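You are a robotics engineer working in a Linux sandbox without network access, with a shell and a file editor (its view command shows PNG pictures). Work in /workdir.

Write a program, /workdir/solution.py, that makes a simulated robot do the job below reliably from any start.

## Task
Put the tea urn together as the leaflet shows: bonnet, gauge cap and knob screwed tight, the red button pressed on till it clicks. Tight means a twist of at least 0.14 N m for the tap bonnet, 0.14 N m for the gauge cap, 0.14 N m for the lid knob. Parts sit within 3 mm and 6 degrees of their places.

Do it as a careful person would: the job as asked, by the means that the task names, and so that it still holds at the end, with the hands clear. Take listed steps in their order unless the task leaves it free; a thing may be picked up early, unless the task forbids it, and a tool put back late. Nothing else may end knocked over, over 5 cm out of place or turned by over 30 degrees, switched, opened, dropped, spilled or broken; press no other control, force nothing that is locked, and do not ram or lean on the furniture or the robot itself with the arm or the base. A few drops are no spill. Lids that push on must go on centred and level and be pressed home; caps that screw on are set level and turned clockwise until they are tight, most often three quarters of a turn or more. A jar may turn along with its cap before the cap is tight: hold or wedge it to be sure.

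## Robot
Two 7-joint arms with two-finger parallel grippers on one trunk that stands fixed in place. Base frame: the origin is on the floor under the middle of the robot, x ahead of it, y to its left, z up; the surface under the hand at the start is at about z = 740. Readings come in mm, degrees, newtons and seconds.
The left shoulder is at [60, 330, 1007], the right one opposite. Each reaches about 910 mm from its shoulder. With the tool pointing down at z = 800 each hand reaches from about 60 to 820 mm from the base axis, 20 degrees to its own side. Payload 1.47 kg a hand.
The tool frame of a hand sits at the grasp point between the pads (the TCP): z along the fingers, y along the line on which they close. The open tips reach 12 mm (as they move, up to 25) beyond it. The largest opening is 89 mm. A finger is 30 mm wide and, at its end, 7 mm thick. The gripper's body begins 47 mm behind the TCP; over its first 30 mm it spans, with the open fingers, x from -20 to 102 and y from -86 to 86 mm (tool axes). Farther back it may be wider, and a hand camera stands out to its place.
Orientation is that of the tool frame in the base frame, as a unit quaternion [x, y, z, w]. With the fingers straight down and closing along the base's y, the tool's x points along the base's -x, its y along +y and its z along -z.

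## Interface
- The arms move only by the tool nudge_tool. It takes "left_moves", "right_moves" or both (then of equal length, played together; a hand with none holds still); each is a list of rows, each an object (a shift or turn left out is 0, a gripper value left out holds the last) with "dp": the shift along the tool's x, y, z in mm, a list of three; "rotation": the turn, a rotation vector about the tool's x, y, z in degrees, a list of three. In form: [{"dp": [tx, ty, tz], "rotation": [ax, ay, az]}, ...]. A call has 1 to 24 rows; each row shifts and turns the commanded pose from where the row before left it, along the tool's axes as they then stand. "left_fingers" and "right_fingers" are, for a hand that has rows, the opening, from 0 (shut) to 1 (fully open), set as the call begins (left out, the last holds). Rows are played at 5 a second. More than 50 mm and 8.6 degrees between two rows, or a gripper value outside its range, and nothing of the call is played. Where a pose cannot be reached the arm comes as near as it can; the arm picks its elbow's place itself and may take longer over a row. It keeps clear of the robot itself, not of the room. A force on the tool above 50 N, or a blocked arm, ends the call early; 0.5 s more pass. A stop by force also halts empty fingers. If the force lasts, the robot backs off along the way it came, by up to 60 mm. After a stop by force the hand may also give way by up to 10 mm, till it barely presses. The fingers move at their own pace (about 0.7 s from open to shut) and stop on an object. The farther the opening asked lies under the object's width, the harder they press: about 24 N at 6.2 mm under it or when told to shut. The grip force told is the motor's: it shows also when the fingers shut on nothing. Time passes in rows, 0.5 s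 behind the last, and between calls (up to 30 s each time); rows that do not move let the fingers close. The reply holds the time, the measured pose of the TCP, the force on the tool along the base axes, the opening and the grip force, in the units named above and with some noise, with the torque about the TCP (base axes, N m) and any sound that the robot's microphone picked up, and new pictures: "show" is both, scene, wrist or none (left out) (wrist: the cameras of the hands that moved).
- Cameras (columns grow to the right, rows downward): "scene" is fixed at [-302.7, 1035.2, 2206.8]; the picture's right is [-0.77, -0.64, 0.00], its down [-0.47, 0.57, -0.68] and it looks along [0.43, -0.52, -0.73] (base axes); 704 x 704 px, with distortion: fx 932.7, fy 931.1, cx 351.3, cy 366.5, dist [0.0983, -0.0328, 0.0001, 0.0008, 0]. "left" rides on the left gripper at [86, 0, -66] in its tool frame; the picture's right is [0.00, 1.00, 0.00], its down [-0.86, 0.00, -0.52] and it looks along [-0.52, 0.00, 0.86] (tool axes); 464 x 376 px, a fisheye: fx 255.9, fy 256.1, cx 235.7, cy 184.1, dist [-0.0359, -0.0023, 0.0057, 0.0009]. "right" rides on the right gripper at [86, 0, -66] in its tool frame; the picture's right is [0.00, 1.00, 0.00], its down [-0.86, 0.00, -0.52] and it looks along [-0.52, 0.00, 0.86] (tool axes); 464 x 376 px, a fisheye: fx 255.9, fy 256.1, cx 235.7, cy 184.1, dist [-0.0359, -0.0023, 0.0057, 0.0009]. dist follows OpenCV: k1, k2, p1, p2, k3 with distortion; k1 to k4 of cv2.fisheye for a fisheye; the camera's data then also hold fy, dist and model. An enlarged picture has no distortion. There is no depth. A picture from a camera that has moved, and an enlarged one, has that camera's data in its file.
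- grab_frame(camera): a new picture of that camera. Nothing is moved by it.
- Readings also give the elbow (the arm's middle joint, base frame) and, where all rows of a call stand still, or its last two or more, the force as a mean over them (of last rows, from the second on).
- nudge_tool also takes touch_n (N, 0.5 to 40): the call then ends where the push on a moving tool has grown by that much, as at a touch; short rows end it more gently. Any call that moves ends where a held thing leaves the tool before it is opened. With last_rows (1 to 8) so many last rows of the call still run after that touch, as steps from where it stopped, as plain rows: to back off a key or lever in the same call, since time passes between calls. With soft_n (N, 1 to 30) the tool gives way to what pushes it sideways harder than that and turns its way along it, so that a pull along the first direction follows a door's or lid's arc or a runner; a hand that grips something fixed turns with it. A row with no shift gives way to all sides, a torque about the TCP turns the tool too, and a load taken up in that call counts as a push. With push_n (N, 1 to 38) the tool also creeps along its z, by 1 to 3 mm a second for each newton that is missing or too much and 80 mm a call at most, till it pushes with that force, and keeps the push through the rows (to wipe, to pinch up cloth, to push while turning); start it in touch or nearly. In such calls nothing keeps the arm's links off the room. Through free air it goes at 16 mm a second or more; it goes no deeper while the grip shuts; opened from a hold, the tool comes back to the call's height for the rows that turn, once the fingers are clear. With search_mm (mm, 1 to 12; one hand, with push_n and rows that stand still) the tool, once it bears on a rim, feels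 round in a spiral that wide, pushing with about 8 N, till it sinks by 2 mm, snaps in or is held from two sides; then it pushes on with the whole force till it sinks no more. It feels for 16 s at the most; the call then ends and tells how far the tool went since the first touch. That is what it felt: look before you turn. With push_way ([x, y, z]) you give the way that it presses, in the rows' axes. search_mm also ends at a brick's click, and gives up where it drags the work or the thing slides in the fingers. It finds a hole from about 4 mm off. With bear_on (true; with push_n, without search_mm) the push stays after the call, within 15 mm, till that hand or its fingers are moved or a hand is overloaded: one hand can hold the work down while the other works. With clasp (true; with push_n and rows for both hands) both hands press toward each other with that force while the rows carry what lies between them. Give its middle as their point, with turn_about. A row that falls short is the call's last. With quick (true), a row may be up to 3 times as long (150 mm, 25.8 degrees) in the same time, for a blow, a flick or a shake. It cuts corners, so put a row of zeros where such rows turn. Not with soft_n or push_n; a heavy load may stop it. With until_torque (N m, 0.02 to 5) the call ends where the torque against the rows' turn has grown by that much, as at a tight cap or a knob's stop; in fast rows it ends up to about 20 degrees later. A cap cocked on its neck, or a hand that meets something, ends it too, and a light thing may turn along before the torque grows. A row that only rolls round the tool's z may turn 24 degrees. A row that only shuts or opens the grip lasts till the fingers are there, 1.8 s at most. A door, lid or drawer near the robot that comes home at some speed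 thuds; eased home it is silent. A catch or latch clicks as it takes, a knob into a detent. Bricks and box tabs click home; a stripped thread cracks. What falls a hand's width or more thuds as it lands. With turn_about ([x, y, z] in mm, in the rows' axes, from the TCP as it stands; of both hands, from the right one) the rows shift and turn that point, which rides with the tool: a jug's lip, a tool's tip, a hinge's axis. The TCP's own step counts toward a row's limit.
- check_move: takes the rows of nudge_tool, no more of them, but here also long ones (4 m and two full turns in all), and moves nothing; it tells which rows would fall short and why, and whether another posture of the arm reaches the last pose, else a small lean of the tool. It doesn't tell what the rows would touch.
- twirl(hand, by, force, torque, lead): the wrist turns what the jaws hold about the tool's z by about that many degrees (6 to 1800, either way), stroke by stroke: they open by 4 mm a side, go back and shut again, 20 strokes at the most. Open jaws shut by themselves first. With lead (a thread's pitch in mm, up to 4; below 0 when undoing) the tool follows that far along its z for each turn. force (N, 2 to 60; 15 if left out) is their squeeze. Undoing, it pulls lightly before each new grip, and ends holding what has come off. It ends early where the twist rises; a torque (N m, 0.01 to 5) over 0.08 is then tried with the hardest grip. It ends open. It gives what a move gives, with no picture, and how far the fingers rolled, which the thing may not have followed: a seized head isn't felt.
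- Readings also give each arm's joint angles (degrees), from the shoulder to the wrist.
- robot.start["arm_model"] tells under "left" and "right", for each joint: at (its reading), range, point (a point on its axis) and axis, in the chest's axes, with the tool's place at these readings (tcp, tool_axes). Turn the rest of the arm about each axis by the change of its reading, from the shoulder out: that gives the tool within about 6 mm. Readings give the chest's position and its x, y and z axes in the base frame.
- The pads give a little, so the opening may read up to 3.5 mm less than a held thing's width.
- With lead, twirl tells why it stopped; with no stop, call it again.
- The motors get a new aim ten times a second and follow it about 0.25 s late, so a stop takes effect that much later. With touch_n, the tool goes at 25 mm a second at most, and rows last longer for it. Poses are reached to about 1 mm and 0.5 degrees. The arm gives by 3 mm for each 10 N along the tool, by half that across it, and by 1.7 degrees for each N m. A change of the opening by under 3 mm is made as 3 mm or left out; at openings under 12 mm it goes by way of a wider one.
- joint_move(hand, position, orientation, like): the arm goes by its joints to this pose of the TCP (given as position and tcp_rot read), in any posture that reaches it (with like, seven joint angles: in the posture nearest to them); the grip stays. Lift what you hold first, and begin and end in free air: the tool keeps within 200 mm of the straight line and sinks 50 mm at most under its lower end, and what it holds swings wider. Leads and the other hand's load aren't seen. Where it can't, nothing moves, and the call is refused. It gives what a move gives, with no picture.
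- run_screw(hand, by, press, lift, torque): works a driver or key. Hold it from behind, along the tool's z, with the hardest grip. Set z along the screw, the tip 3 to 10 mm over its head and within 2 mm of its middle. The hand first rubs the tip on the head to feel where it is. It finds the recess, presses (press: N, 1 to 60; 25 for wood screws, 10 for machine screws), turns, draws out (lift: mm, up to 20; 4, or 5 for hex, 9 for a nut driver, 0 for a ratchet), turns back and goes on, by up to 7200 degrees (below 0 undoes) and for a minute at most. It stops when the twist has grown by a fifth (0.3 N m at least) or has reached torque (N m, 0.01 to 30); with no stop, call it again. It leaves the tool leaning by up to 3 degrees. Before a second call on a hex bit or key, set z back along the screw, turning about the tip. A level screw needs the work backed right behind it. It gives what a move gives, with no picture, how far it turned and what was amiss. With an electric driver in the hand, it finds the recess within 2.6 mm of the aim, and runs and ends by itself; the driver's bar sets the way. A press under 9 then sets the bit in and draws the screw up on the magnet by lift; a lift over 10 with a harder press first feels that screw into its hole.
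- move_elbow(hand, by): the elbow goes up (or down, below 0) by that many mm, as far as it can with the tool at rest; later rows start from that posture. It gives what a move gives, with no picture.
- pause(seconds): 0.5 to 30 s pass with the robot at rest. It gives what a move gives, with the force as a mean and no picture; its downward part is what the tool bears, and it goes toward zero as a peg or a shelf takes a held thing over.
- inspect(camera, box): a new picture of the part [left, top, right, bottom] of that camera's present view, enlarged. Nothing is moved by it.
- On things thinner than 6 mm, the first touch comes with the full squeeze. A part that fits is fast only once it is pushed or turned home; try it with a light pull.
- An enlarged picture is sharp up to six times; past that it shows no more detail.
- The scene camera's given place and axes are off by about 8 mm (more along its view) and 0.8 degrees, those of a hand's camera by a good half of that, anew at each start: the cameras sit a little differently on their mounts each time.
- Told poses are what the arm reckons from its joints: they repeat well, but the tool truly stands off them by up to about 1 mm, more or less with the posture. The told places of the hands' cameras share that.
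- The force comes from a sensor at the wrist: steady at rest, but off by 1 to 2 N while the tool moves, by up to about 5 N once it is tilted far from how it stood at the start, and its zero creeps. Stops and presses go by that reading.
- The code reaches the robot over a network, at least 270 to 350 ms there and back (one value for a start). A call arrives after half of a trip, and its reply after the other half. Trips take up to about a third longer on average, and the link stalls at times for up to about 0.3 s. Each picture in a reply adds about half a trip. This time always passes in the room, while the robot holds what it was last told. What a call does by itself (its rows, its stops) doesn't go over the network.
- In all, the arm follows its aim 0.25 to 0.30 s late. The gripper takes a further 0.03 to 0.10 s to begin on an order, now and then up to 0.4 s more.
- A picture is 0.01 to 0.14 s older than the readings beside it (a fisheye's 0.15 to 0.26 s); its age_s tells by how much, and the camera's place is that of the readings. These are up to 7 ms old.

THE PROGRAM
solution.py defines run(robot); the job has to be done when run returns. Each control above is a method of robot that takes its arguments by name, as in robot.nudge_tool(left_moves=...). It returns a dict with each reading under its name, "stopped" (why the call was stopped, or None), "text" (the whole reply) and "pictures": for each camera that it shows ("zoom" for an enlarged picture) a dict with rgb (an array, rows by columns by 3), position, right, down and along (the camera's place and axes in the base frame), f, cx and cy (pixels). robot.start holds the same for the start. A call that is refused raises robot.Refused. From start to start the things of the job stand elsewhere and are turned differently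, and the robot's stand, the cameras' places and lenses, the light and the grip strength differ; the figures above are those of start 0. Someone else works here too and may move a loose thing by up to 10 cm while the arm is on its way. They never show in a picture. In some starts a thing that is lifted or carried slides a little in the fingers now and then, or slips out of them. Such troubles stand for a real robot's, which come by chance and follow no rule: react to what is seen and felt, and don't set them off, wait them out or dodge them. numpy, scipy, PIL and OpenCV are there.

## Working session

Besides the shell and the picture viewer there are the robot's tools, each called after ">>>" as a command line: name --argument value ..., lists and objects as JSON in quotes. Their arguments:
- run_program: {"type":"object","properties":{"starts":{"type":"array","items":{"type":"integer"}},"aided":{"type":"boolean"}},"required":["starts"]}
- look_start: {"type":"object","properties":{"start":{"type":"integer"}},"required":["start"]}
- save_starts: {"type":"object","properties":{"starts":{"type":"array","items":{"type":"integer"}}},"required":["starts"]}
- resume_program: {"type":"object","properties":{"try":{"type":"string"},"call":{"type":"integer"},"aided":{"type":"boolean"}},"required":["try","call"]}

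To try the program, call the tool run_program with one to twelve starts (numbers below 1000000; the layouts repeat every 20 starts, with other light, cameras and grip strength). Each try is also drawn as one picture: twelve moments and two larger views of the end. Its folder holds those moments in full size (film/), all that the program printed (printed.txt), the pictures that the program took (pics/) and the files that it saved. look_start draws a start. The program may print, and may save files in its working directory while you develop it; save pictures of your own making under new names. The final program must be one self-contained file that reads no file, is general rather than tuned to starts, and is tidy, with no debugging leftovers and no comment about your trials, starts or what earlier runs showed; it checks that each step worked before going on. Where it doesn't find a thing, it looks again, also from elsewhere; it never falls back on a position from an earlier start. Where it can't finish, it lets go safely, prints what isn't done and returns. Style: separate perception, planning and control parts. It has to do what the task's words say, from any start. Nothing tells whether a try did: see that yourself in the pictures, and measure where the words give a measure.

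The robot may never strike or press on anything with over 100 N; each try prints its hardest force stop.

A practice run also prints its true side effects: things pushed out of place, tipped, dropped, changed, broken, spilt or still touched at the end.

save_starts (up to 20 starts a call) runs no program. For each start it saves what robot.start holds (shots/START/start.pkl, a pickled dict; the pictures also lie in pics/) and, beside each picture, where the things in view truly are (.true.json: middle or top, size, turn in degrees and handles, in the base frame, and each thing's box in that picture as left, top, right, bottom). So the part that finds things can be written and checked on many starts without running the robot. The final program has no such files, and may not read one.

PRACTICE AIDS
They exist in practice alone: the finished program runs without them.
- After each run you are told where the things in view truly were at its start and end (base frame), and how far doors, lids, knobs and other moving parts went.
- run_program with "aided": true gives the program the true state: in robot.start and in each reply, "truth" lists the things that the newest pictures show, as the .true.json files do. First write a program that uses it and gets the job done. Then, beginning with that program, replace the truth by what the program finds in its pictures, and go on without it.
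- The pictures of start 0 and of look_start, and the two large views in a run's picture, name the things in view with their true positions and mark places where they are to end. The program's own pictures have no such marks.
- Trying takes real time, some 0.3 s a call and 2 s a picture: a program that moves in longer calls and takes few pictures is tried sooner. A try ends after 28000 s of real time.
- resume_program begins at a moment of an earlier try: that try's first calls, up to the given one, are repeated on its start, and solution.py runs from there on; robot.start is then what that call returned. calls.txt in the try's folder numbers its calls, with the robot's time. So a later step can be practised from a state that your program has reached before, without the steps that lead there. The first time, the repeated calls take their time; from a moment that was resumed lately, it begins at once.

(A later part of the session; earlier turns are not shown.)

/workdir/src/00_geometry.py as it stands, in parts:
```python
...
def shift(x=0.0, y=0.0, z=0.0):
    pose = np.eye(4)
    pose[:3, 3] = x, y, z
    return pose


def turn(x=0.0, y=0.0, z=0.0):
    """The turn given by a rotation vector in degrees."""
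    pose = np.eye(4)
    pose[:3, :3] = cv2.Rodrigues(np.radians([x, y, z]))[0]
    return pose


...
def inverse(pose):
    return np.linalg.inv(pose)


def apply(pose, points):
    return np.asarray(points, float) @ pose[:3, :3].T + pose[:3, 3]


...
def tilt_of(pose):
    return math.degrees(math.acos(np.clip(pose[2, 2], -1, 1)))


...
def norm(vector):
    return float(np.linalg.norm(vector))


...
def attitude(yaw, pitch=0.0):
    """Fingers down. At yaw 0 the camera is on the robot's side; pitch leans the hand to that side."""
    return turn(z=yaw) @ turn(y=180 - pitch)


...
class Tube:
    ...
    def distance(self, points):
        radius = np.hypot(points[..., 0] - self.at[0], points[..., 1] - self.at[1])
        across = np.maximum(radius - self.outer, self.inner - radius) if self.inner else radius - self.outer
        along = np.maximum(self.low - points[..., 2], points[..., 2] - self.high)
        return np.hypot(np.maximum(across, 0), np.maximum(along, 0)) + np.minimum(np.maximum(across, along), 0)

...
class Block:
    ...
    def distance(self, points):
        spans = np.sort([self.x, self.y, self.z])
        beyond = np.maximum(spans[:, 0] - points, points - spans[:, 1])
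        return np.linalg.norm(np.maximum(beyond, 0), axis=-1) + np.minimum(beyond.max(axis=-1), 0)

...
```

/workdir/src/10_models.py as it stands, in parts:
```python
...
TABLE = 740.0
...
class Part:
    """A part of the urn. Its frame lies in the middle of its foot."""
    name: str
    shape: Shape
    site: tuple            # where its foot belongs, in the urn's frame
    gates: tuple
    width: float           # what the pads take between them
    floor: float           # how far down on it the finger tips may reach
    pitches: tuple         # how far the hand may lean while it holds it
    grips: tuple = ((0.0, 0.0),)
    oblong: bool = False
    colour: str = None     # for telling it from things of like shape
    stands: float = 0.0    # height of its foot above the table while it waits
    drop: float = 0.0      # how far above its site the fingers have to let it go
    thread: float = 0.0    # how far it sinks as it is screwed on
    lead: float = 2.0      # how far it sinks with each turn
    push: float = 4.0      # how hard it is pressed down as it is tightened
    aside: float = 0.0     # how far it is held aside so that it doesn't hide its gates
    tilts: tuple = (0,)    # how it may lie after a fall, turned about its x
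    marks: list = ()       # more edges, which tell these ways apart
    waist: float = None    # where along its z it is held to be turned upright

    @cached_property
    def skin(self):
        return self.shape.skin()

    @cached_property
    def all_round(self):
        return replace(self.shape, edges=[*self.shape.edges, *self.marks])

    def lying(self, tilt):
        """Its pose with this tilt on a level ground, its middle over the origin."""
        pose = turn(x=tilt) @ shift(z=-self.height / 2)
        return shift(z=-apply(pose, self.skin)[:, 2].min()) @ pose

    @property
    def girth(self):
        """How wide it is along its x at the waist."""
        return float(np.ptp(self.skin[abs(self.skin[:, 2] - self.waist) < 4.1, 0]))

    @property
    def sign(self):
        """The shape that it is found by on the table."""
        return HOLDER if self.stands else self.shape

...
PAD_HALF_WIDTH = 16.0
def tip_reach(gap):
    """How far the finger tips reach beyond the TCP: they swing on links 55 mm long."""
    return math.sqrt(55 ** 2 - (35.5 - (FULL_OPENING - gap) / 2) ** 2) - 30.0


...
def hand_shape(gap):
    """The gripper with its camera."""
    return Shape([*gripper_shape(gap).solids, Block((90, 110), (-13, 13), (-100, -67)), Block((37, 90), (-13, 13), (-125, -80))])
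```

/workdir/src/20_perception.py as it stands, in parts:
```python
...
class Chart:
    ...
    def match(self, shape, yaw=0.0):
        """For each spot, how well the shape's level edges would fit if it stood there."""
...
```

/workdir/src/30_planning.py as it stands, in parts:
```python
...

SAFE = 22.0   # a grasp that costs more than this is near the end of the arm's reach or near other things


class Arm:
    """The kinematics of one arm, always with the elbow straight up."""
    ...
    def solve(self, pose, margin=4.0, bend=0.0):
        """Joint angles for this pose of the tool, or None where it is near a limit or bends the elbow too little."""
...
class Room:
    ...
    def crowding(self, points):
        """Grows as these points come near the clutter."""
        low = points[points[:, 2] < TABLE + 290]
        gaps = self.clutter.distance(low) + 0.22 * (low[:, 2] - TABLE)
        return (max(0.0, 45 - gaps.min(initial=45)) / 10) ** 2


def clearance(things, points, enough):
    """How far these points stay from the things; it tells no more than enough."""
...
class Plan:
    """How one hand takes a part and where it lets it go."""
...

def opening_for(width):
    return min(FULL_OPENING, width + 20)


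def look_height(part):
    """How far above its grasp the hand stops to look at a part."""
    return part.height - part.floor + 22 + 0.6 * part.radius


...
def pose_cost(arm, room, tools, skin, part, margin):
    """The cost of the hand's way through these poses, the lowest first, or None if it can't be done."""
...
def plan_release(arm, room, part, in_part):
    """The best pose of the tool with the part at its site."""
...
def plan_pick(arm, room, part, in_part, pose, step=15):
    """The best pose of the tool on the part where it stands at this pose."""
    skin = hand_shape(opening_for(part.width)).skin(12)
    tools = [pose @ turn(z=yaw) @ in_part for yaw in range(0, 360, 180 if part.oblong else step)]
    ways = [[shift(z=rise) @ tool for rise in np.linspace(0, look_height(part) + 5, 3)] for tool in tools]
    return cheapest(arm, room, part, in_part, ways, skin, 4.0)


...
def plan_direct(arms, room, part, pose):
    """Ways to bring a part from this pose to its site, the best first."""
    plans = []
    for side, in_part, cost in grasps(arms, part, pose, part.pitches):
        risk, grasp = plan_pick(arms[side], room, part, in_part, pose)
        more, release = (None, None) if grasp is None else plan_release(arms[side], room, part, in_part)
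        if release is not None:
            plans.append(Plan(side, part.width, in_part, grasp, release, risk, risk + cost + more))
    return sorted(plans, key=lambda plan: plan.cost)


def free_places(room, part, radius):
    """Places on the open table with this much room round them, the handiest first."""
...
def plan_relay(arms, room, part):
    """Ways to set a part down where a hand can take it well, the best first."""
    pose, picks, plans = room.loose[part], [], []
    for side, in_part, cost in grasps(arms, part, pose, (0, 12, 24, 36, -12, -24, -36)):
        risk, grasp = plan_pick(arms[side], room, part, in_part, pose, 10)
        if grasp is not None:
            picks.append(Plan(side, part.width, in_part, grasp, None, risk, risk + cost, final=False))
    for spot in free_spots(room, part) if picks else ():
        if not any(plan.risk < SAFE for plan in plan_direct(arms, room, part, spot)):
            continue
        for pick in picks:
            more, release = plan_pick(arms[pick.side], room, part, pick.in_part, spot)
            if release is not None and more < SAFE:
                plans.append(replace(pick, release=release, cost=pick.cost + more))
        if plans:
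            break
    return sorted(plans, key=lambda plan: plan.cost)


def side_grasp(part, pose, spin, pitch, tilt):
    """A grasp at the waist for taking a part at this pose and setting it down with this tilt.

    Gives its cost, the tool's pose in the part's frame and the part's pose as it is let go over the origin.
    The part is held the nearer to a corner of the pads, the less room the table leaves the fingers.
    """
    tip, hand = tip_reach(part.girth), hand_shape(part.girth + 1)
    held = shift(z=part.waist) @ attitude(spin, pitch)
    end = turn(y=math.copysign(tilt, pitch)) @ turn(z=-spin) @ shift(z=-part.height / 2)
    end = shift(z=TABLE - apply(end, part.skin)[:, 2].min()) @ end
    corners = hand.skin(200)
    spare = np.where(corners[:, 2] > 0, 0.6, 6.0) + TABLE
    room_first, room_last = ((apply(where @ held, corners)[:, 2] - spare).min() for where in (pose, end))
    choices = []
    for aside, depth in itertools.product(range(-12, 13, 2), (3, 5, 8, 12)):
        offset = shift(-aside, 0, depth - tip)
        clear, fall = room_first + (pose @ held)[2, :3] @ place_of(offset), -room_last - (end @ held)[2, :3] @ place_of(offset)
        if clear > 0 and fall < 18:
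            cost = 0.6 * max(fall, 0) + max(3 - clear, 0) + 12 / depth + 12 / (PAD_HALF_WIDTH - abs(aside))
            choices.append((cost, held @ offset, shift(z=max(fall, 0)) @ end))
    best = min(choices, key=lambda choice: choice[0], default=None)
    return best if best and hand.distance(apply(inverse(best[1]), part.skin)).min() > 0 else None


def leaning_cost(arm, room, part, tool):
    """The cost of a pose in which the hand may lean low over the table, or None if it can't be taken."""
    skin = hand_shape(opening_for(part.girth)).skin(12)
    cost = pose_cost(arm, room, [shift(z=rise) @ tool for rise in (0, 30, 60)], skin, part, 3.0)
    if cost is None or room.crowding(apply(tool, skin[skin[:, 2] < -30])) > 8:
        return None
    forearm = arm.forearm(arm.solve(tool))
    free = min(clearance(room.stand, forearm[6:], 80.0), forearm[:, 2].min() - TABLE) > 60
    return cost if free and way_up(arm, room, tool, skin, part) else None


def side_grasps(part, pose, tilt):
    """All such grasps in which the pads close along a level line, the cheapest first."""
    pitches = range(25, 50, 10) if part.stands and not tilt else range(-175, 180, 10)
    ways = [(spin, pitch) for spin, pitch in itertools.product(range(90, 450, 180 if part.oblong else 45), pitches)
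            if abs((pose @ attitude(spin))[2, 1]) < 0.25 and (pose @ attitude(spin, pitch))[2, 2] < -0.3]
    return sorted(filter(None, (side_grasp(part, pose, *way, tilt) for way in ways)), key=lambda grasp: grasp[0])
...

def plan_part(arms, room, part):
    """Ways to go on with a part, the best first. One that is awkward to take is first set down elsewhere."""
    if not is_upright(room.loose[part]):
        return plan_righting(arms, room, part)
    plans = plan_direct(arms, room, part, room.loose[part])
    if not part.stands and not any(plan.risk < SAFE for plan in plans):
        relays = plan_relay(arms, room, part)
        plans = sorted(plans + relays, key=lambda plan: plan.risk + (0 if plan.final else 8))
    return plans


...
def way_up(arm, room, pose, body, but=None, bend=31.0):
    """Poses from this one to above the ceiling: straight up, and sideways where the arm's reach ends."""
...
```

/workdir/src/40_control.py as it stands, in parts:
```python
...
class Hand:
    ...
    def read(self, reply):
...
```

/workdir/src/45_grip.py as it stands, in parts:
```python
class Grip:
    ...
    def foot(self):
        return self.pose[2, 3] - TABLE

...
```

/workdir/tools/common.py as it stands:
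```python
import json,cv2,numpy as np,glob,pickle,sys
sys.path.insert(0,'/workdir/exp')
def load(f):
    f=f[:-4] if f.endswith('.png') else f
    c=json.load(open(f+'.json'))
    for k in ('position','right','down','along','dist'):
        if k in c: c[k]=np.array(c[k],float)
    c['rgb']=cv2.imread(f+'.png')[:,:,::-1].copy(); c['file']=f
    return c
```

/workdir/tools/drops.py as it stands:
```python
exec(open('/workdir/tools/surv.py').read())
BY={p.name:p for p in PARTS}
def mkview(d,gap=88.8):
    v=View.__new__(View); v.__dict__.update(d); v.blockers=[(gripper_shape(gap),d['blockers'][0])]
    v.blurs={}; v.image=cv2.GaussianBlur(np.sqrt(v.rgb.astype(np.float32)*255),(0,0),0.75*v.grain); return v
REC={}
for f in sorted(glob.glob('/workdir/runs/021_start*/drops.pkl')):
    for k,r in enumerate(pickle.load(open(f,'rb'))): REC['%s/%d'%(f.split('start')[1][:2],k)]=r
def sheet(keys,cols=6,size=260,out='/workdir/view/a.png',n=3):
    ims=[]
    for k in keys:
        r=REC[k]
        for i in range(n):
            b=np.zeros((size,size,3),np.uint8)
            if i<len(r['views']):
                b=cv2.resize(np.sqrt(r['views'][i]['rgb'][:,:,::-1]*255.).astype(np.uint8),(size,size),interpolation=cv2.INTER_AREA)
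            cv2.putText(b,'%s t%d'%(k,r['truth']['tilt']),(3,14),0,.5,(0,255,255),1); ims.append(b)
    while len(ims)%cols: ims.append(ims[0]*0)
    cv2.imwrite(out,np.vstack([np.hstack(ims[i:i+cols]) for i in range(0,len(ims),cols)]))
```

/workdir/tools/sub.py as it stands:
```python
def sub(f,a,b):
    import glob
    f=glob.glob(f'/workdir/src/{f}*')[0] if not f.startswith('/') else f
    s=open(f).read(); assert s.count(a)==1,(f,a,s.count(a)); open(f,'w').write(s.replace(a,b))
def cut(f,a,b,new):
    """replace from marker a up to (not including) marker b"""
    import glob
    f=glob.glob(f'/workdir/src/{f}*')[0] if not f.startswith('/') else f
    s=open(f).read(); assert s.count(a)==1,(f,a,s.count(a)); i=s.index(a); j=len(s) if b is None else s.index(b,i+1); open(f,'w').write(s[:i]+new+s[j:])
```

```bash
cd /workdir && python3 - <<'E'
exec(open('tools/sub.py').read())
cut('10','''    @property
    def girth''','''    @property
    def sign''','''    @cached_property
    def girth(self):
        """How wide it is along its x at the waist."""
        skin = self.shape.skin(1.5)
        return float(np.ptp(skin[abs(skin[:, 2] - self.waist) < 1, 0]))

    @property
    def tipping(self):
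        """The tilt from which it would surely still fall back onto its foot."""
        return 0.6 * math.degrees(math.atan2(self.skin[:, 1].max(), self.height / 2))

''')
cut('30','def side_grasp(','def plan_part','''def side_grasp(part, pose, spin, pitch, tilt):
    """A grasp at the waist for taking a part at this pose and setting it down with this tilt.

    Gives its cost, the tool's pose in the part's frame and the part's pose as it is let go over the origin.
    The less room the table leaves the fingers, the nearer to a corner of the pads the part is held.
    """
    tip, hand = tip_reach(part.girth), hand_shape(part.girth + 1)
    held = shift(z=part.waist) @ attitude(spin, pitch)
    end = turn(y=math.copysign(tilt, pitch)) @ turn(z=-spin) @ shift(z=-part.height / 2)
    end = shift(z=TABLE - apply(end, part.skin)[:, 2].min()) @ end
    corners = hand.skin(200)
    least = TABLE + np.where(corners[:, 2] > -5, 0.6, 12.0)
    first, last = ((apply(where @ held, corners)[:, 2] - least).min() for where in (pose, end))
    choices = []
    for aside, depth in itertools.product(range(-12, 13, 2), (3, 5, 8, 12)):
        offset = np.array([-aside, 0, depth - tip])
        clear, fall = first + (pose @ held)[2, :3] @ offset, max(0.0, -last - (end @ held)[2, :3] @ offset)
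        if clear > 0 and fall < 18:
            cost = 0.6 * fall + max(3 - clear, 0) + 12 / depth + 12 / (PAD_HALF_WIDTH - abs(aside))
            choices.append((cost, held @ shift(*offset), shift(z=fall) @ end))
    if choices:
        cost, in_part, end = min(choices, key=lambda choice: choice[0])
        leans = np.array([180 - tilt_of(where @ held) for where in (pose, end)])
        if hand.distance(apply(inverse(in_part), part.skin)).min() > 0:
            return cost + np.sum((leans / 30) ** 2) + (3 * tilt / part.tipping if tilt < 60 else 0), in_part, end
    return None


def side_grasps(part, pose, tilts):
    """All such grasps in which the pads close along a level line, the cheapest first."""
    pitches = range(25, 50, 10) if part.stands and tilts[0] == 0 else range(-175, 180, 10)
    ways = itertools.product(range(90, 450, 180 if part.oblong else 45), pitches, tilts)
    ways = [(spin, pitch, tilt) for spin, pitch, tilt in ways
            if abs((pose @ attitude(spin))[2, 1]) < 0.25 and (pose @ attitude(spin, pitch))[2, 2] < -0.3]
    return sorted(filter(None, (side_grasp(part, pose, *way) for way in ways)), key=lambda grasp: grasp[0])


def leaning_cost(arm, room, part, tool):
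    """The cost of a pose in which the hand may lean low over the table, or None if it can't be taken."""
    skin = hand_shape(part.girth + SIDE_PLAY).skin(12)
    cost = pose_cost(arm, room, [shift(z=rise) @ tool for rise in (0, 30, 60)], skin, part, 1.5)
    if cost is None or (tilt_of(tool) < 160 and room.crowding(apply(tool, skin[skin[:, 2] < -30])) > 8):
        return None
    forearm = arm.forearm(arm.solve(tool))
    free = min(clearance(room.stand, forearm[6:], 80.0), forearm[:, 2].min() - TABLE) > 60
    return cost if free and way_up(arm, room, tool, skin, part) else None


def plan_lay_down(arm, room, part, in_part, end):
    """Where to let a part go on the open table. If it doesn't stand yet, the hand has to be able to go on from there."""
    points = apply(end, part.skin)
    rests = shift(z=TABLE - points[:, 2].min()) @ end
    onward = [grasp for _, grasp, _ in side_grasps(part, rests, (0, part.tipping))[:5]] if 60 < tilt_of(end) < 120 else []
    for place in free_places(room, part, norm(np.ptp(points[:, :2], axis=0)) / 2):
        spots = [shift(*place[:2]) @ turn(z=yaw) for yaw in range(0, 360, 30) if place[1] * arm.sign > -150]
        costs = [(leaning_cost(arm, room, part, spot @ end @ in_part) or SAFE, spot) for spot in spots]
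        for cost, spot in sorted((pair for pair in costs if pair[0] < SAFE), key=lambda pair: pair[0]):
            if not onward or any((leaning_cost(arm, room, part, spot @ rests @ grasp) or SAFE) < SAFE for grasp in onward):
                return cost, spot @ end @ in_part
    return None, None


def plan_righting(arms, room, part):
    """Ways to turn a fallen part upright, or else part of the way, or else to lay it where that can be done.

    The tube can't be stood on the table, so it goes to its site in the grasp in which it was turned.
    """
    pose, plans = room.loose[part], []
    upright = (0,) if part.stands else (0, part.tipping / 2, part.tipping)
    for tilts in [upright, *((tilt,) for tilt in sorted(part.tilts)[1:] if tilt < tilt_of(pose) + 20)]:
        picks, final = [], bool(part.stands) and tilts is upright
        for (cost, in_part, end), (side, arm) in itertools.product(side_grasps(part, pose, tilts), arms.items()):
            risk = leaning_cost(arm, room, part, pose @ in_part) if pose[1, 3] * arm.sign > -230 and len(picks) < 12 else None
            if risk is not None and (risk < SAFE or tilts[0] > tilt_of(pose) - 20):
                picks.append((Plan(side, part.girth, SIDE_PLAY, in_part, pose @ in_part, None, risk, risk + cost, final), end))
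        for pick, end in sorted(picks, key=lambda pair: pair[0].cost)[:3]:
            arm = arms[pick.side]
            more, release = plan_release(arm, room, part, pick.in_part) if final else plan_lay_down(arm, room, part, pick.in_part, end)
            if release is not None:
                plans.append(replace(pick, release=release, cost=pick.cost + more))
        if plans:
            break
    return sorted(plans, key=lambda plan: plan.cost)


''')
sub('30','''    width: float
    in_part''','''    width: float
    play: float              # by how much the fingers open wider than that as they come down
    in_part''')
cut('30','def opening_for','def look_height','')
sub('30','hand_shape(opening_for(part.width))','hand_shape(part.width + PLAY)')
sub('30','Plan(side, part.width, in_part, grasp, release','Plan(side, part.width, PLAY, in_part, grasp, release')
sub('30','Plan(side, part.width, in_part, grasp, None','Plan(side, part.width, PLAY, in_part, grasp, None')
sub('30','''other things

''','''other things
PLAY, SIDE_PLAY = 20.0, 11.0   # how much wider the fingers open than a part that stands, and one that has fallen

''')
E
export OMP_NUM_THREADS=1 OPENBLAS_NUM_THREADS=1 && time timeout 560 python3 tools/t_right.py
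```

```text
20/9 drip grid at [338. 504.] | t180>90 l 35>-55 u6 d5 f0 c20 2s | t90>36 l -15>39 u0 d12 f0 c17 2s | fit
21/9 drip grid at [461. 553.] | t141>36 l -56>49 u-2 d3 f16 c32 1s | fit
24/10 drip grid at [636. 454.] | t140>141 l 25>24 u4 d8 f0 c31 3s | t141>36 r -66>39 u-12 d5 f0 c31 1s | t0>0 r -12>-12 u-37 d-1 f0 c19 2s | fit
25/11 drip grid at [584. 404.] | t141>90 l 6>-45 u-0 d8 f0 c25 4s | t90>36 r -15>39 u0 d12 f0 c15 3s | fit
26/11 drip grid at [650. 423.] | t141>141 l 24>24 u4 d8 f0 c28 1s | t141>36 l -56>49 u-2 d3 f16 c35 0s | fit
30/11 drip grid at [675. 531.] | t177>180 l -8>-5 u-0 d8 f0 c51 3s | t180>90 r 35>-55 u6 d5 f0 c18 2s | t90>18 r 25>-47 u-2 d12 f0 c12 3s | fit
31/10 drip grid at [379. -10.] NO PLAN t178 1s
22/0 drip pan at [542. 601.] | t180>90 l 35>-55 u10 d5 f0 c26 1s | t90>42 l -5>43 u8 d8 f0 c18 1s | fit
24/0 drip pan at [464. 525.] | t168>90 l 37>-55 u12 d5 f0 c41 1s | t90>42 l -15>33 u0 d12 f0 c19 1s | t0>0 r -12>-12 u-33 d5 f0 c17 1s | fit
25/0 drip pan at [560. 475.] | t180>90 l 35>-55 u10 d5 f0 c30 4s | t90>42 r -15>33 u0 d12 f0 c14 3s | t0>0 r 0>0 u-29 d1 f0 c5 1s | fit
26/0 drip pan at [542. 454.] | t179>90 l 34>-55 u10 d5 f0 c25 1s | t90>42 l 5>-43 u0 d12 f0 c26 1s | fit
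27/0 drip pan at [314. 489.] | t180>90 l 25>-65 u6 d3 f0 c25 1s | t90>42 l -15>33 u0 d12 f0 c14 1s | fit
28/0 drip pan at [602. 554.] | t180>90 l -55>35 u-12 d5 f0 c36 4s | t90>42 l -5>-53 u0 d12 f0 c27 2s | fit
29/0 drip pan at [622. 378.] | t180>180 l -5>-5 u0 d5 f0 c38 1s | t180>90 l 25>-65 u6 d3 f0 c25 1s | t90>42 l -15>33 u0 d12 f0 c18 1s | fit
31/0 drip pan at [640. 340.] | t180>90 l 25>-65 u6 d3 f0 c44 0s | t90>42 r -25>23 u-0 d12 f0 c16 1s | fit
20/10 gauge cap at [ 360. -426.] | t90>28 r 35>-27 u8 d8 f0 c20 1s | fit
24/11 gauge cap at [ 670. -284.] | t90>28 r 15>-47 u2 d8 f0 c20 2s | fit
25/12 gauge cap at [ 440. -491.] | t90>28 r -25>37 u-6 d8 f1 c22 1s | fit
29/12 gauge cap at [ 632. -478.] | t90>28 r 5>-57 u0 d8 f0 c34 0s | fit
30/12 gauge cap at [ 704. -239.] | t180>90 r 35>-55 u2 d3 f2 c34 4s | t90>28 r 15>-47 u2 d8 f0 c13 3s | fit
20/2 gauge tube at [ 521. -310.] | t90>90 r 5>5 u4 d3 f0 c13 1s | FIT r -45>45 0s
22/3 gauge tube at [ 494. -261.] | t90>90 r 5>5 u4 d3 f0 c13 1s | FIT r -45>45 0s
23/3 gauge tube at [ 394. -450.] | t90>90 r 5>5 u4 d3 f0 c12 2s | FIT r -45>45 0s
24/3 gauge tube at [ 570. -474.] | t105>90 r -10>-25 u-10 d5 f2 c15 7s | FIT r -45>45 0s
26/3 gauge tube at [ 596. -433.] | FIT r -45>45 0s
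28/3 gauge tube at [ 538. -186.] | t100>90 r 5>-5 u0 d5 f1 c10 6s | FIT r -45>45 0s
29/3 gauge tube at [ 591. -416.] | t105>90 r -0>-15 u-8 d5 f2 c12 5s | FIT r -45>45 0s
30/3 gauge tube at [ 586. -286.] | t90>90 r -5>-5 u-4 d3 f0 c12 3s | FIT r -55>35 0s
23/7 lid knob at [ 634. -608.] | t180>90 r 25>-65 u0 d3 f1 c29 5s | t90>35 r 25>-30 u0 d8 f-0 c15 2s | fit
30/7 lid knob at [ 683. -369.] | t90>35 r -15>40 u0 d8 f0 c14 1s | fit
20/12 pump stem at [373. 327.] | t104>100 l 21>25 u4 d5 f-0 c10 1s | t100>0 l 15>-85 u8 d5 f0 c28 1s | fit
23/14 pump stem at [ 706. -206.] | t100>100 r 35>35 u10 d5 f-0 c21 4s | t100>7 l 15>-78 u8 d5 f0 c26 1s | fit
25/13 pump stem at [377. 372.] | t100>100 l 15>15 u6 d5 f-0 c17 5s | t100>0 r 25>-75 u10 d5 f0 c28 1s | fit
26/14 pump stem at [490. 247.] | t100>13 l 25>-62 u10 d5 f0 c33 1s | fit
27/13 pump stem at [439. 317.] | t102>7 l 7>-88 u0 d5 f0 c29 2s | fit
28/14 pump stem at [645.  -8.] | t100>13 r -5>-92 u0 d5 f0 c39 5s | fit
31/13 pump stem at [456. 406.] | t101>0 l 16>-85 u8 d5 f0 c31 1s | fit
23/2 red tap button at [ 545. -578.] | t179>90 r 36>-55 u10 d3 f13 c41 2s | t90>34 l 5>-51 u-6 d5 f0 c17 1s | fit
26/2 red tap button at [ 632. -376.] | t89>34 r 4>-51 u-6 d5 f-0 c23 1s | fit
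30/2 red tap button at [ 604. -390.] | t88>34 r 3>-51 u-6 d5 f-0 c16 1s | fit
23/8 tap bonnet at [ 350. -249.] | t180>90 r 25>-65 u6 d3 f7 c32 2s | t90>38 l 15>-37 u0 d8 f0 c14 1s | fit
26/8 tap bonnet at [ 351. -293.] | t180>90 r 35>-55 u8 d3 f5 c34 3s | t90>38 r 5>-47 u-2 d8 f0 c15 3s | fit
20/11 tap plunger at [458. 457.] | t97>97 l 8>8 u6 d3 f0 c12 1s | t97>11 l -52>34 u-12 d3 f0 c32 2s | fit
21/11 tap plunger at [401. 358.] | t98>11 l 3>-84 u-12 d3 f15 c47 0s | fit
22/11 tap plunger at [383. 211.] | t97>11 r 2>-84 u-12 d3 f15 c44 1s | fit
23/13 tap plunger at [377.  45.] | t97>0 r -62>35 u-12 d3 f0 c31 1s | fit
24/12 tap plunger at [235. 120.] | t97>6 r -52>39 u-12 d3 f0 c28 1s | fit
26/13 tap plunger at [476. 224.] | t98>11 r -53>34 u-12 d3 f0 c31 2s | fit
27/12 tap plunger at [251. 102.] | t98>11 l -53>34 u-12 d3 f0 c33 1s | fit
28/13 tap plunger at [270. 244.] | t98>6 l -53>39 u-12 d3 f0 c42 1s | fit
29/13 tap plunger at [277. 166.] | t98>97 l -43>-42 u-12 d3 f0 c49 2s | t97>11 l -42>44 u-12 d3 f3 c33 1s | fit
30/13 tap plunger at [358. 513.] | t97>11 l 2>-84 u-12 d3 f15 c47 0s | fit
31/12 tap plunger at [717. -64.] | t98>97 r 7>8 u6 d3 f0 c20 1s | t97>0 r -62>35 u-12 d3 f0 c22 2s | fit
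20/3 tap spring at [ 447. -284.] NO PLAN t87 0s
22/5 tap spring at [ 687. -231.] | t86>27 r 1>-58 u-8 d3 f1 c28 1s | fit
24/5 tap spring at [ 446. -372.] NO PLAN t89 0s
26/5 tap spring at [ 579. -409.] | t88>27 r 3>-58 u-8 d3 f1 c31 1s | fit
30/5 tap spring at [610.  33.] | t91>27 r 6>-58 u-8 d3 f1 c23 2s | fit
31/5 tap spring at [ 549. -380.] | t96>90 r -1>5 u0 d3 f0 c11 1s | t90>27 r -55>8 u-12 d3 f0 c20 1s | fit
real	1m42.486s
user	3m18.549s
sys	0m0.566s
```

```bash
cd /workdir && grep -h "^CHECK" runs/020_start*/log.txt | python3 -c "
import sys,re,collections,numpy as np
D=collections.defaultdict(list)
for l in sys.stdin:
    m=re.match(r'CHECK (.*) \[(.*)\] (.*)',l); D[m[1]].append([*map(float,m[2].split()),float(m[3])])
np.set_printoptions(precision=2,suppress=True)
for k,v in D.items(): v=np.array(v); print('%-18s'%k,len(v),'min',v.min(0),'max',v.max(0))
"; cat tools/mock.py | head -70
```

```text
drip pan           9 min [-4.12  0.39 -0.49  0.7 ] max [-0.27  1.99  0.74  0.96]
drip grid          7 min [-0.67  0.66 -1.    0.8 ] max [ 0.58  1.95 -0.22  0.9 ]
tap plunger        10 min [-0.49 -0.37 -0.82  0.91] max [0.3  0.94 0.78 0.98]
tap spring         9 min [-0.06 -0.17 -0.44  0.47] max [0.87 1.81 2.49 0.92]
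tap bonnet         10 min [-1.   -0.63  0.03  0.69] max [0.86 1.02 1.34 0.84]
red tap button     10 min [-2.41 -0.81  0.1   0.87] max [-0.16  1.76  1.03  1.  ]
gauge tube         12 min [-0.71 -1.4  -1.24  0.5 ] max [1.91 0.49 1.48 0.7 ]
gauge cap          12 min [-1.82 -1.25 -0.67  0.61] max [0.43 0.92 0.75 0.98]
pump stem          10 min [-1.49 -2.39 -1.01  0.78] max [0.47 0.56 1.17 0.94]
white filter disc  10 min [-0.43 -1.99 -4.26  0.83] max [1.25 1.43 0.48 0.95]
leaf basket        9 min [-0.93 -2.11 -0.36  0.88] max [1.44 1.01 1.43 0.94]
water spreader     8 min [-0.37 -2.62  0.08  0.88] max [1.74 0.66 0.96 0.96]
sealing ring       8 min [-1.07 -2.4  -0.07  0.66] max [ 1.48 -0.32  1.65  0.83]
urn lid            8 min [-0.02 -1.93  0.22  0.83] max [ 1.39 -0.37  0.63  0.89]
lid knob           8 min [-0.53 -0.58  1.36  0.67] max [1.2  1.3  2.18 0.83]
"""dry run of solution.py with a kinematic fake robot and stubbed perception: mock.py START..."""
import sys,os,time; sys.path.insert(0,'/workdir/tools')
from common import *
from scipy.spatial.transform import Rotation as Ro
def main(S):
    os.makedirs(f'/tmp/mock{S}',exist_ok=True); os.chdir(f'/tmp/mock{S}')
    for f in glob.glob('*'): os.remove(f)
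    G={'__name__':'sol'}; exec(compile(open('/workdir/solution.py').read(),'/workdir/solution.py','exec'),G)
    shift,turn,Block,Ground,place_of=[G[k] for k in 'shift turn Block Ground place_of'.split()]
    T={}
    for c in ('scene','left','right'):
        for t in json.load(open(f'/workdir/shots/{S}/pics/000_{c}.true.json'))['things']: T[t['name']]=t
    urn=shift(*(np.array(T['tea urn']['centre'][:2])+[50,18]),740)
    X,Y=np.meshgrid(np.arange(100,1000,5.),np.arange(-800,800,5.)); P=np.dstack([X,Y,0*X+745])-place_of(urn)*(1,1,0)
    class Chart:
        def __init__(s,*a): pass
        def unknown(s,things): return (Ground(np.minimum(Block((195,400),(58,525),(0,1e4)).distance(P),Block((-150,250),(-1000,-560),(0,1e4)).distance(P)),(100,-800),5.),Ground(-Block((-265,420),(-1200,560),(-1e4,1e4)).distance(P),(100,-800),5.))
    spare=iter([(330,-80),(330,80),(330,160)]); L={}
    for p in G['PARTS']:
        t=T.get(p.name); L[p]=shift(*t['centre'][:2],740+p.stands)@turn(z=t['yaw']+90) if t else shift(urn[0,3]+next(spare)[1]/4,urn[1,3]+150*(-1 if p.name[:2] in('ga','li','ur','se') else 1),740+p.stands)
    G.update(Chart=Chart,find_rim=lambda *a:urn,calibrate=lambda v,u:(np.eye(4),urn,.9),find_parts=lambda c,parts,*a:{p:L[p] for p in parts},refine=lambda v,sh,pose,*a,**k:(pose,.9))
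    jobs=[]; init=G['Job'].__init__
    def new(s,*a): jobs.append(s); init(s,*a)
    G['Job'].__init__=new
    cur=[None]; wo=G['Job'].work_on
    def work(s,part): cur[0]=part; R.turned=0; return wo(s,part)
    ap=G["Job"].approach
    def appr(s,part,*a): cur[0]=part; return ap(s,part,*a)
    G["Job"].approach=appr
    G['Job'].work_on=work
    class Robot:
        class Refused(Exception): pass
        def __init__(s):
            s.start=pickle.load(open(f'/workdir/shots/{S}/start.pkl','rb'))
            s.start['truth']=list(T.values()); s.r=dict(s.start); s.P={}; s.C={}; s.t=0; s.n=0; s.turned=0
            s.arms={k:G['Arm'](s.start,k) for k in ('left','right')}
            for k in ('left','right'):
                P=shift(*s.r[k+'_position']); P[:3,:3]=Ro.from_quat(s.r[k+'_tcp_rot']).as_matrix(); s.P[k]=P
                s.C[k]=np.linalg.inv(P)@G['View'](s.start['pictures'][k],s.start['pictures'][k]['position'],np.eye(4)).told
        def reply(s,**k):
            s.n+=1
            for h,P in s.P.items(): s.r[h+'_position']=P[:3,3].round(1); s.r[h+'_tcp_rot']=Ro.from_matrix(P[:3,:3]).as_quat().round(3)
            return {**s.r,'clock':s.t,**k}
        def nudge_tool(s,**k):
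            part=cur[0]; grip=jobs[0].grip; out={}
            for h in s.P:
                rows=k.get(h+'_moves',[]); assert len(rows)<=24
                if h+'_fingers' in k: s.r[h+'_finger_gap']=k[h+'_fingers']*88.8 or part.width; s.r[h+'_finger_force']=0 if k[h+'_fingers'] else 28
                for r in rows:
                    q=3 if k.get("quick") else 1; assert np.linalg.norm(r["dp"])<=50*q and np.linalg.norm(r["rotation"])<=8.6*q,r
                    N=s.P[h]@G['nudge']([*r['dp'],*r['rotation']]); s.t+=.2
                    if grip and s.r[h+'_finger_force']:
                        q=N@grip.held; at=np.linalg.norm((q-jobs[0].room.site(part))[:2,3])<12
                        if at and part.thread: s.turned+=np.linalg.norm(r['rotation'])
                        floor=740+(part.rest-min(part.thread,max(0,s.turned-30)*part.lead/360)-part.drop if at else part.stands)
                        if at and part.oblong and q[2,3]<floor+3 and q[0,3]>jobs[0].room.site(part)[0,3]+1:
                            s.P[h]=shift(x=jobs[0].room.site(part)[0,3]+1-q[0,3])@N; return s.reply(stopped='touch',text='')
                        if q[2,3]<floor:
                            N=shift(z=floor-q[2,3])@N
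                            if 'touch_n' in k: s.P[h]=N; return s.reply(stopped='touch',text='heard: snap' if k['touch_n']>10 else '')
                    s.P[h]=N
                if rows and s.arms[h].solve(s.P[h],0.) is None: print('UNREACHABLE',h,s.P[h][:3,3],part and part.name)
                if rows: s.r[h+'_moment']=[0,0,0.3*(s.r[h+'_finger_force']>0 and bool(part and part.thread) and s.turned>30+360*part.thread/part.lead)]
            s.t+=.9; return s.reply()
        def joint_move(s,hand,position,orientation,like):
            s.P[hand]=shift(*position); s.P[hand][:3,:3]=Ro.from_quat(orientation).as_matrix(); s.t+=4; return s.reply()
        def pause(s,seconds): return s.reply()
        def pic(s,c):
            if c=='scene': return s.start['pictures'][c]
            C=s.P[c]@s.C[c]; return dict(s.start['pictures'][c],rgb=np.full((376,464,3),90,np.uint8),position=C[:3,3],right=C[:3,0],down=C[:3,1],along=C[:3,2])
```

```bash
cd /workdir && grep -A1 "^CHECK drip pan\|^CHECK red tap" runs/020_start*/log.txt | grep -v "^--" | sed 's|runs/020_start||; s|/log.txt||' | paste - - | cut -c1-170; grep -h "^cal " runs/020_start{24,30,32,37,38}/log.txt | cut -c1-140; sed -n 70,100p tools/mock.py; cat tools/mockall.sh
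```

```text
20:CHECK drip pan [-0.57  0.98  0.27] 0.85	20-   TRUTH end drip pan [420.0, 51.0, 756.0] z [746.0, 766.0] tilt 0 yaw 90.0 age 0
20:CHECK red tap button [-2.41 -0.81  0.1 ] 1.00	20-   TRUTH end red tap button [419.0, 50.0, 906.0] z [899.0, 913.0] tilt 0 yaw 166.0 age 0
22:CHECK drip pan [-0.27  1.46  0.73] 0.91	22-   TRUTH end drip pan [420.0, 50.0, 756.0] z [746.0, 766.0] tilt 0 yaw 90.0 age 0
24:CHECK red tap button [-0.83  0.9   1.02] 0.98	24-   TRUTH end red tap button [320.0, 0.0, 906.0] z [899.0, 913.0] tilt 0 yaw -42.0 age 0
29:CHECK red tap button [-0.52  1.66  0.48] 0.91	29-   TRUTH end red tap button [320.0, 1.0, 906.0] z [899.0, 913.0] tilt 0 yaw -141.0 age 0
30:CHECK drip pan [-4.12  0.78 -0.18] 0.70	30-   TRUTH end drip pan [316.0, 100.0, 756.0] z [746.0, 766.0] tilt 0 yaw -90.0 age 0
30:CHECK red tap button [-1.11  1.37  0.87] 0.96	30-   TRUTH end red tap button [320.0, 100.0, 906.0] z [899.0, 913.0] tilt 0 yaw 113.0 age 0
32:CHECK drip pan [-1.04  1.19 -0.31] 0.93	32-   TRUTH end drip pan [320.0, -49.0, 756.0] z [746.0, 766.0] tilt 0 yaw -90.0 age 0
32:CHECK red tap button [-0.16  1.76  1.03] 0.87	32-   TRUTH end red tap button [320.0, -50.0, 906.0] z [899.0, 913.0] tilt 0 yaw 119.0 age 0
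34:CHECK drip pan [-0.99  0.39  0.49] 0.80	34-   TRUTH end drip pan [420.0, 0.0, 756.0] z [746.0, 766.0] tilt 0 yaw -90.0 age 0
34:CHECK red tap button [-0.48  1.15  1.03] 0.93	34-   TRUTH end red tap button [421.0, 0.0, 906.0] z [899.0, 913.0] tilt 0 yaw -103.0 age 0
35:CHECK drip pan [-0.57  1.99  0.17] 0.96	35-   TRUTH end drip pan [420.0, 51.0, 756.0] z [746.0, 766.0] tilt 0 yaw 90.0 age 0
35:CHECK red tap button [-0.85  1.32  0.9 ] 0.93	35-   TRUTH end red tap button [420.0, 50.0, 906.0] z [899.0, 913.0] tilt 0 yaw -135.0 age 0
36:CHECK drip pan [-1.09  1.65  0.42] 0.86	36-   TRUTH end drip pan [320.0, 1.0, 756.0] z [746.0, 766.0] tilt 0 yaw 90.0 age 0
36:CHECK red tap button [-1.97  1.57  0.97] 0.98	36-   TRUTH end red tap button [319.0, 1.0, 906.0] z [899.0, 913.0] tilt 0 yaw -82.0 age 0
37:CHECK drip pan [-0.53  1.11 -0.49] 0.87	37-   TRUTH end drip pan [320.0, 1.0, 756.0] z [746.0, 766.0] tilt 0 yaw 90.0 age 0
37:CHECK red tap button [-1.59  1.5   0.83] 0.96	37-   TRUTH end red tap button [320.0, 1.0, 906.0] z [899.0, 913.0] tilt 0 yaw 76.0 age 0
38:CHECK drip pan [-0.77  1.    0.74] 0.84	38-   TRUTH end drip pan [320.0, 100.0, 756.0] z [746.0, 766.0] tilt 0 yaw -90.0 age 0
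38:CHECK red tap button [-0.64  1.37  0.92] 0.93	38-   TRUTH end red tap button [321.0, 100.0, 906.0] z [899.0, 913.0] tilt 0 yaw 0.0 age 0
cal [  2.59  -1.71 -10.24] [-0.12 -0.01  0.23] [459.79   0.03 740.  ] 0.07578128980293608 0.9021148085594177
cal [-1.85 -1.24 -8.61] [ 0.05  0.   -0.16] [459.97   0.11 740.  ] 0.013965476118440708 0.8928354382514954
cal [-0.29 -1.85 -1.18] [0.01 0.46 0.14] [459.56  99.74 740.  ] 0.17447881883062955 0.8924548029899597
cal [ 0.69  0.04 -0.74] [-0.43  0.42  0.02] [460.37 100.44 740.  ] 0.4683832307899903 0.8319108486175537
cal [ 5.04  2.74 -3.42] [ 0.16 -0.1  -0.14] [460.33 -49.49 740.  ] 0.15561444599977795 0.8568871021270752
cal [-0.01 -0.21  0.81] [-0.47  0.23  0.11] [459.49 -49.8  740.  ] -0.06552239425342761 0.9033486247062683
cal [ 0.72 -2.82 -0.74] [-0.51  0.21 -0.22] [459.62  -0.05 740.  ] 0.07134102281369448 0.9001074433326721
cal [ -0.89   0.43 -10.58] [ 0.12 -0.01  0.4 ] [459.57  -0.03 740.  ] -0.024688879805665684 0.8828070163726807
cal [1.36 0.77 1.63] [ 0.04  0.54 -0.38] [460.18  99.46 740.  ] -0.006569967218525457 0.8453924655914307
cal [-0.64  0.17 -3.21] [0.42 0.69 0.06] [460.61 100.12 740.  ] 0.6178183195085951 0.7736626267433167
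            C=s.P[c]@s.C[c]; return dict(s.start['pictures'][c],rgb=np.full((376,464,3),90,np.uint8),position=C[:3,3],right=C[:3,0],down=C[:3,1],along=C[:3,2])
        def grab_frame(s,camera): return s.reply(pictures={camera:s.pic(camera)})
        def inspect(s,camera,box): return s.reply(pictures={'zoom':s.pic(camera)})
    R=Robot(); t0=time.process_time(); G['run'](R); print('mock',S,'done %.0f s, %d calls, cpu %.0f'%(R.t,R.n,time.process_time()-t0),flush=True)
for S in sys.argv[1:]: main(int(S))
cd /workdir; python3 tools/mock.py 0 1 2 3 4 5 6 7 8 9 > /tmp/o1 2>&1 & python3 tools/mock.py 10 11 12 13 14 15 16 17 18 19 > /tmp/o2 2>&1; wait; cat /tmp/o1 /tmp/o2 | grep -v "^fitted 15" | uniq -c | cut -c1-200
```

```bash
cd /workdir && ls && wc -l src/*
```

```text
__pycache__
exp
pics
runs
shots
solution.py
src
src_old1
src_old2
src_old3
src_old4
src_old5
start0
tools
view
   253 src/00_geometry.py
   248 src/10_models.py
   439 src/20_perception.py
   477 src/30_planning.py
   167 src/40_control.py
   180 src/45_grip.py
   278 src/50_job.py
  2042 total
```

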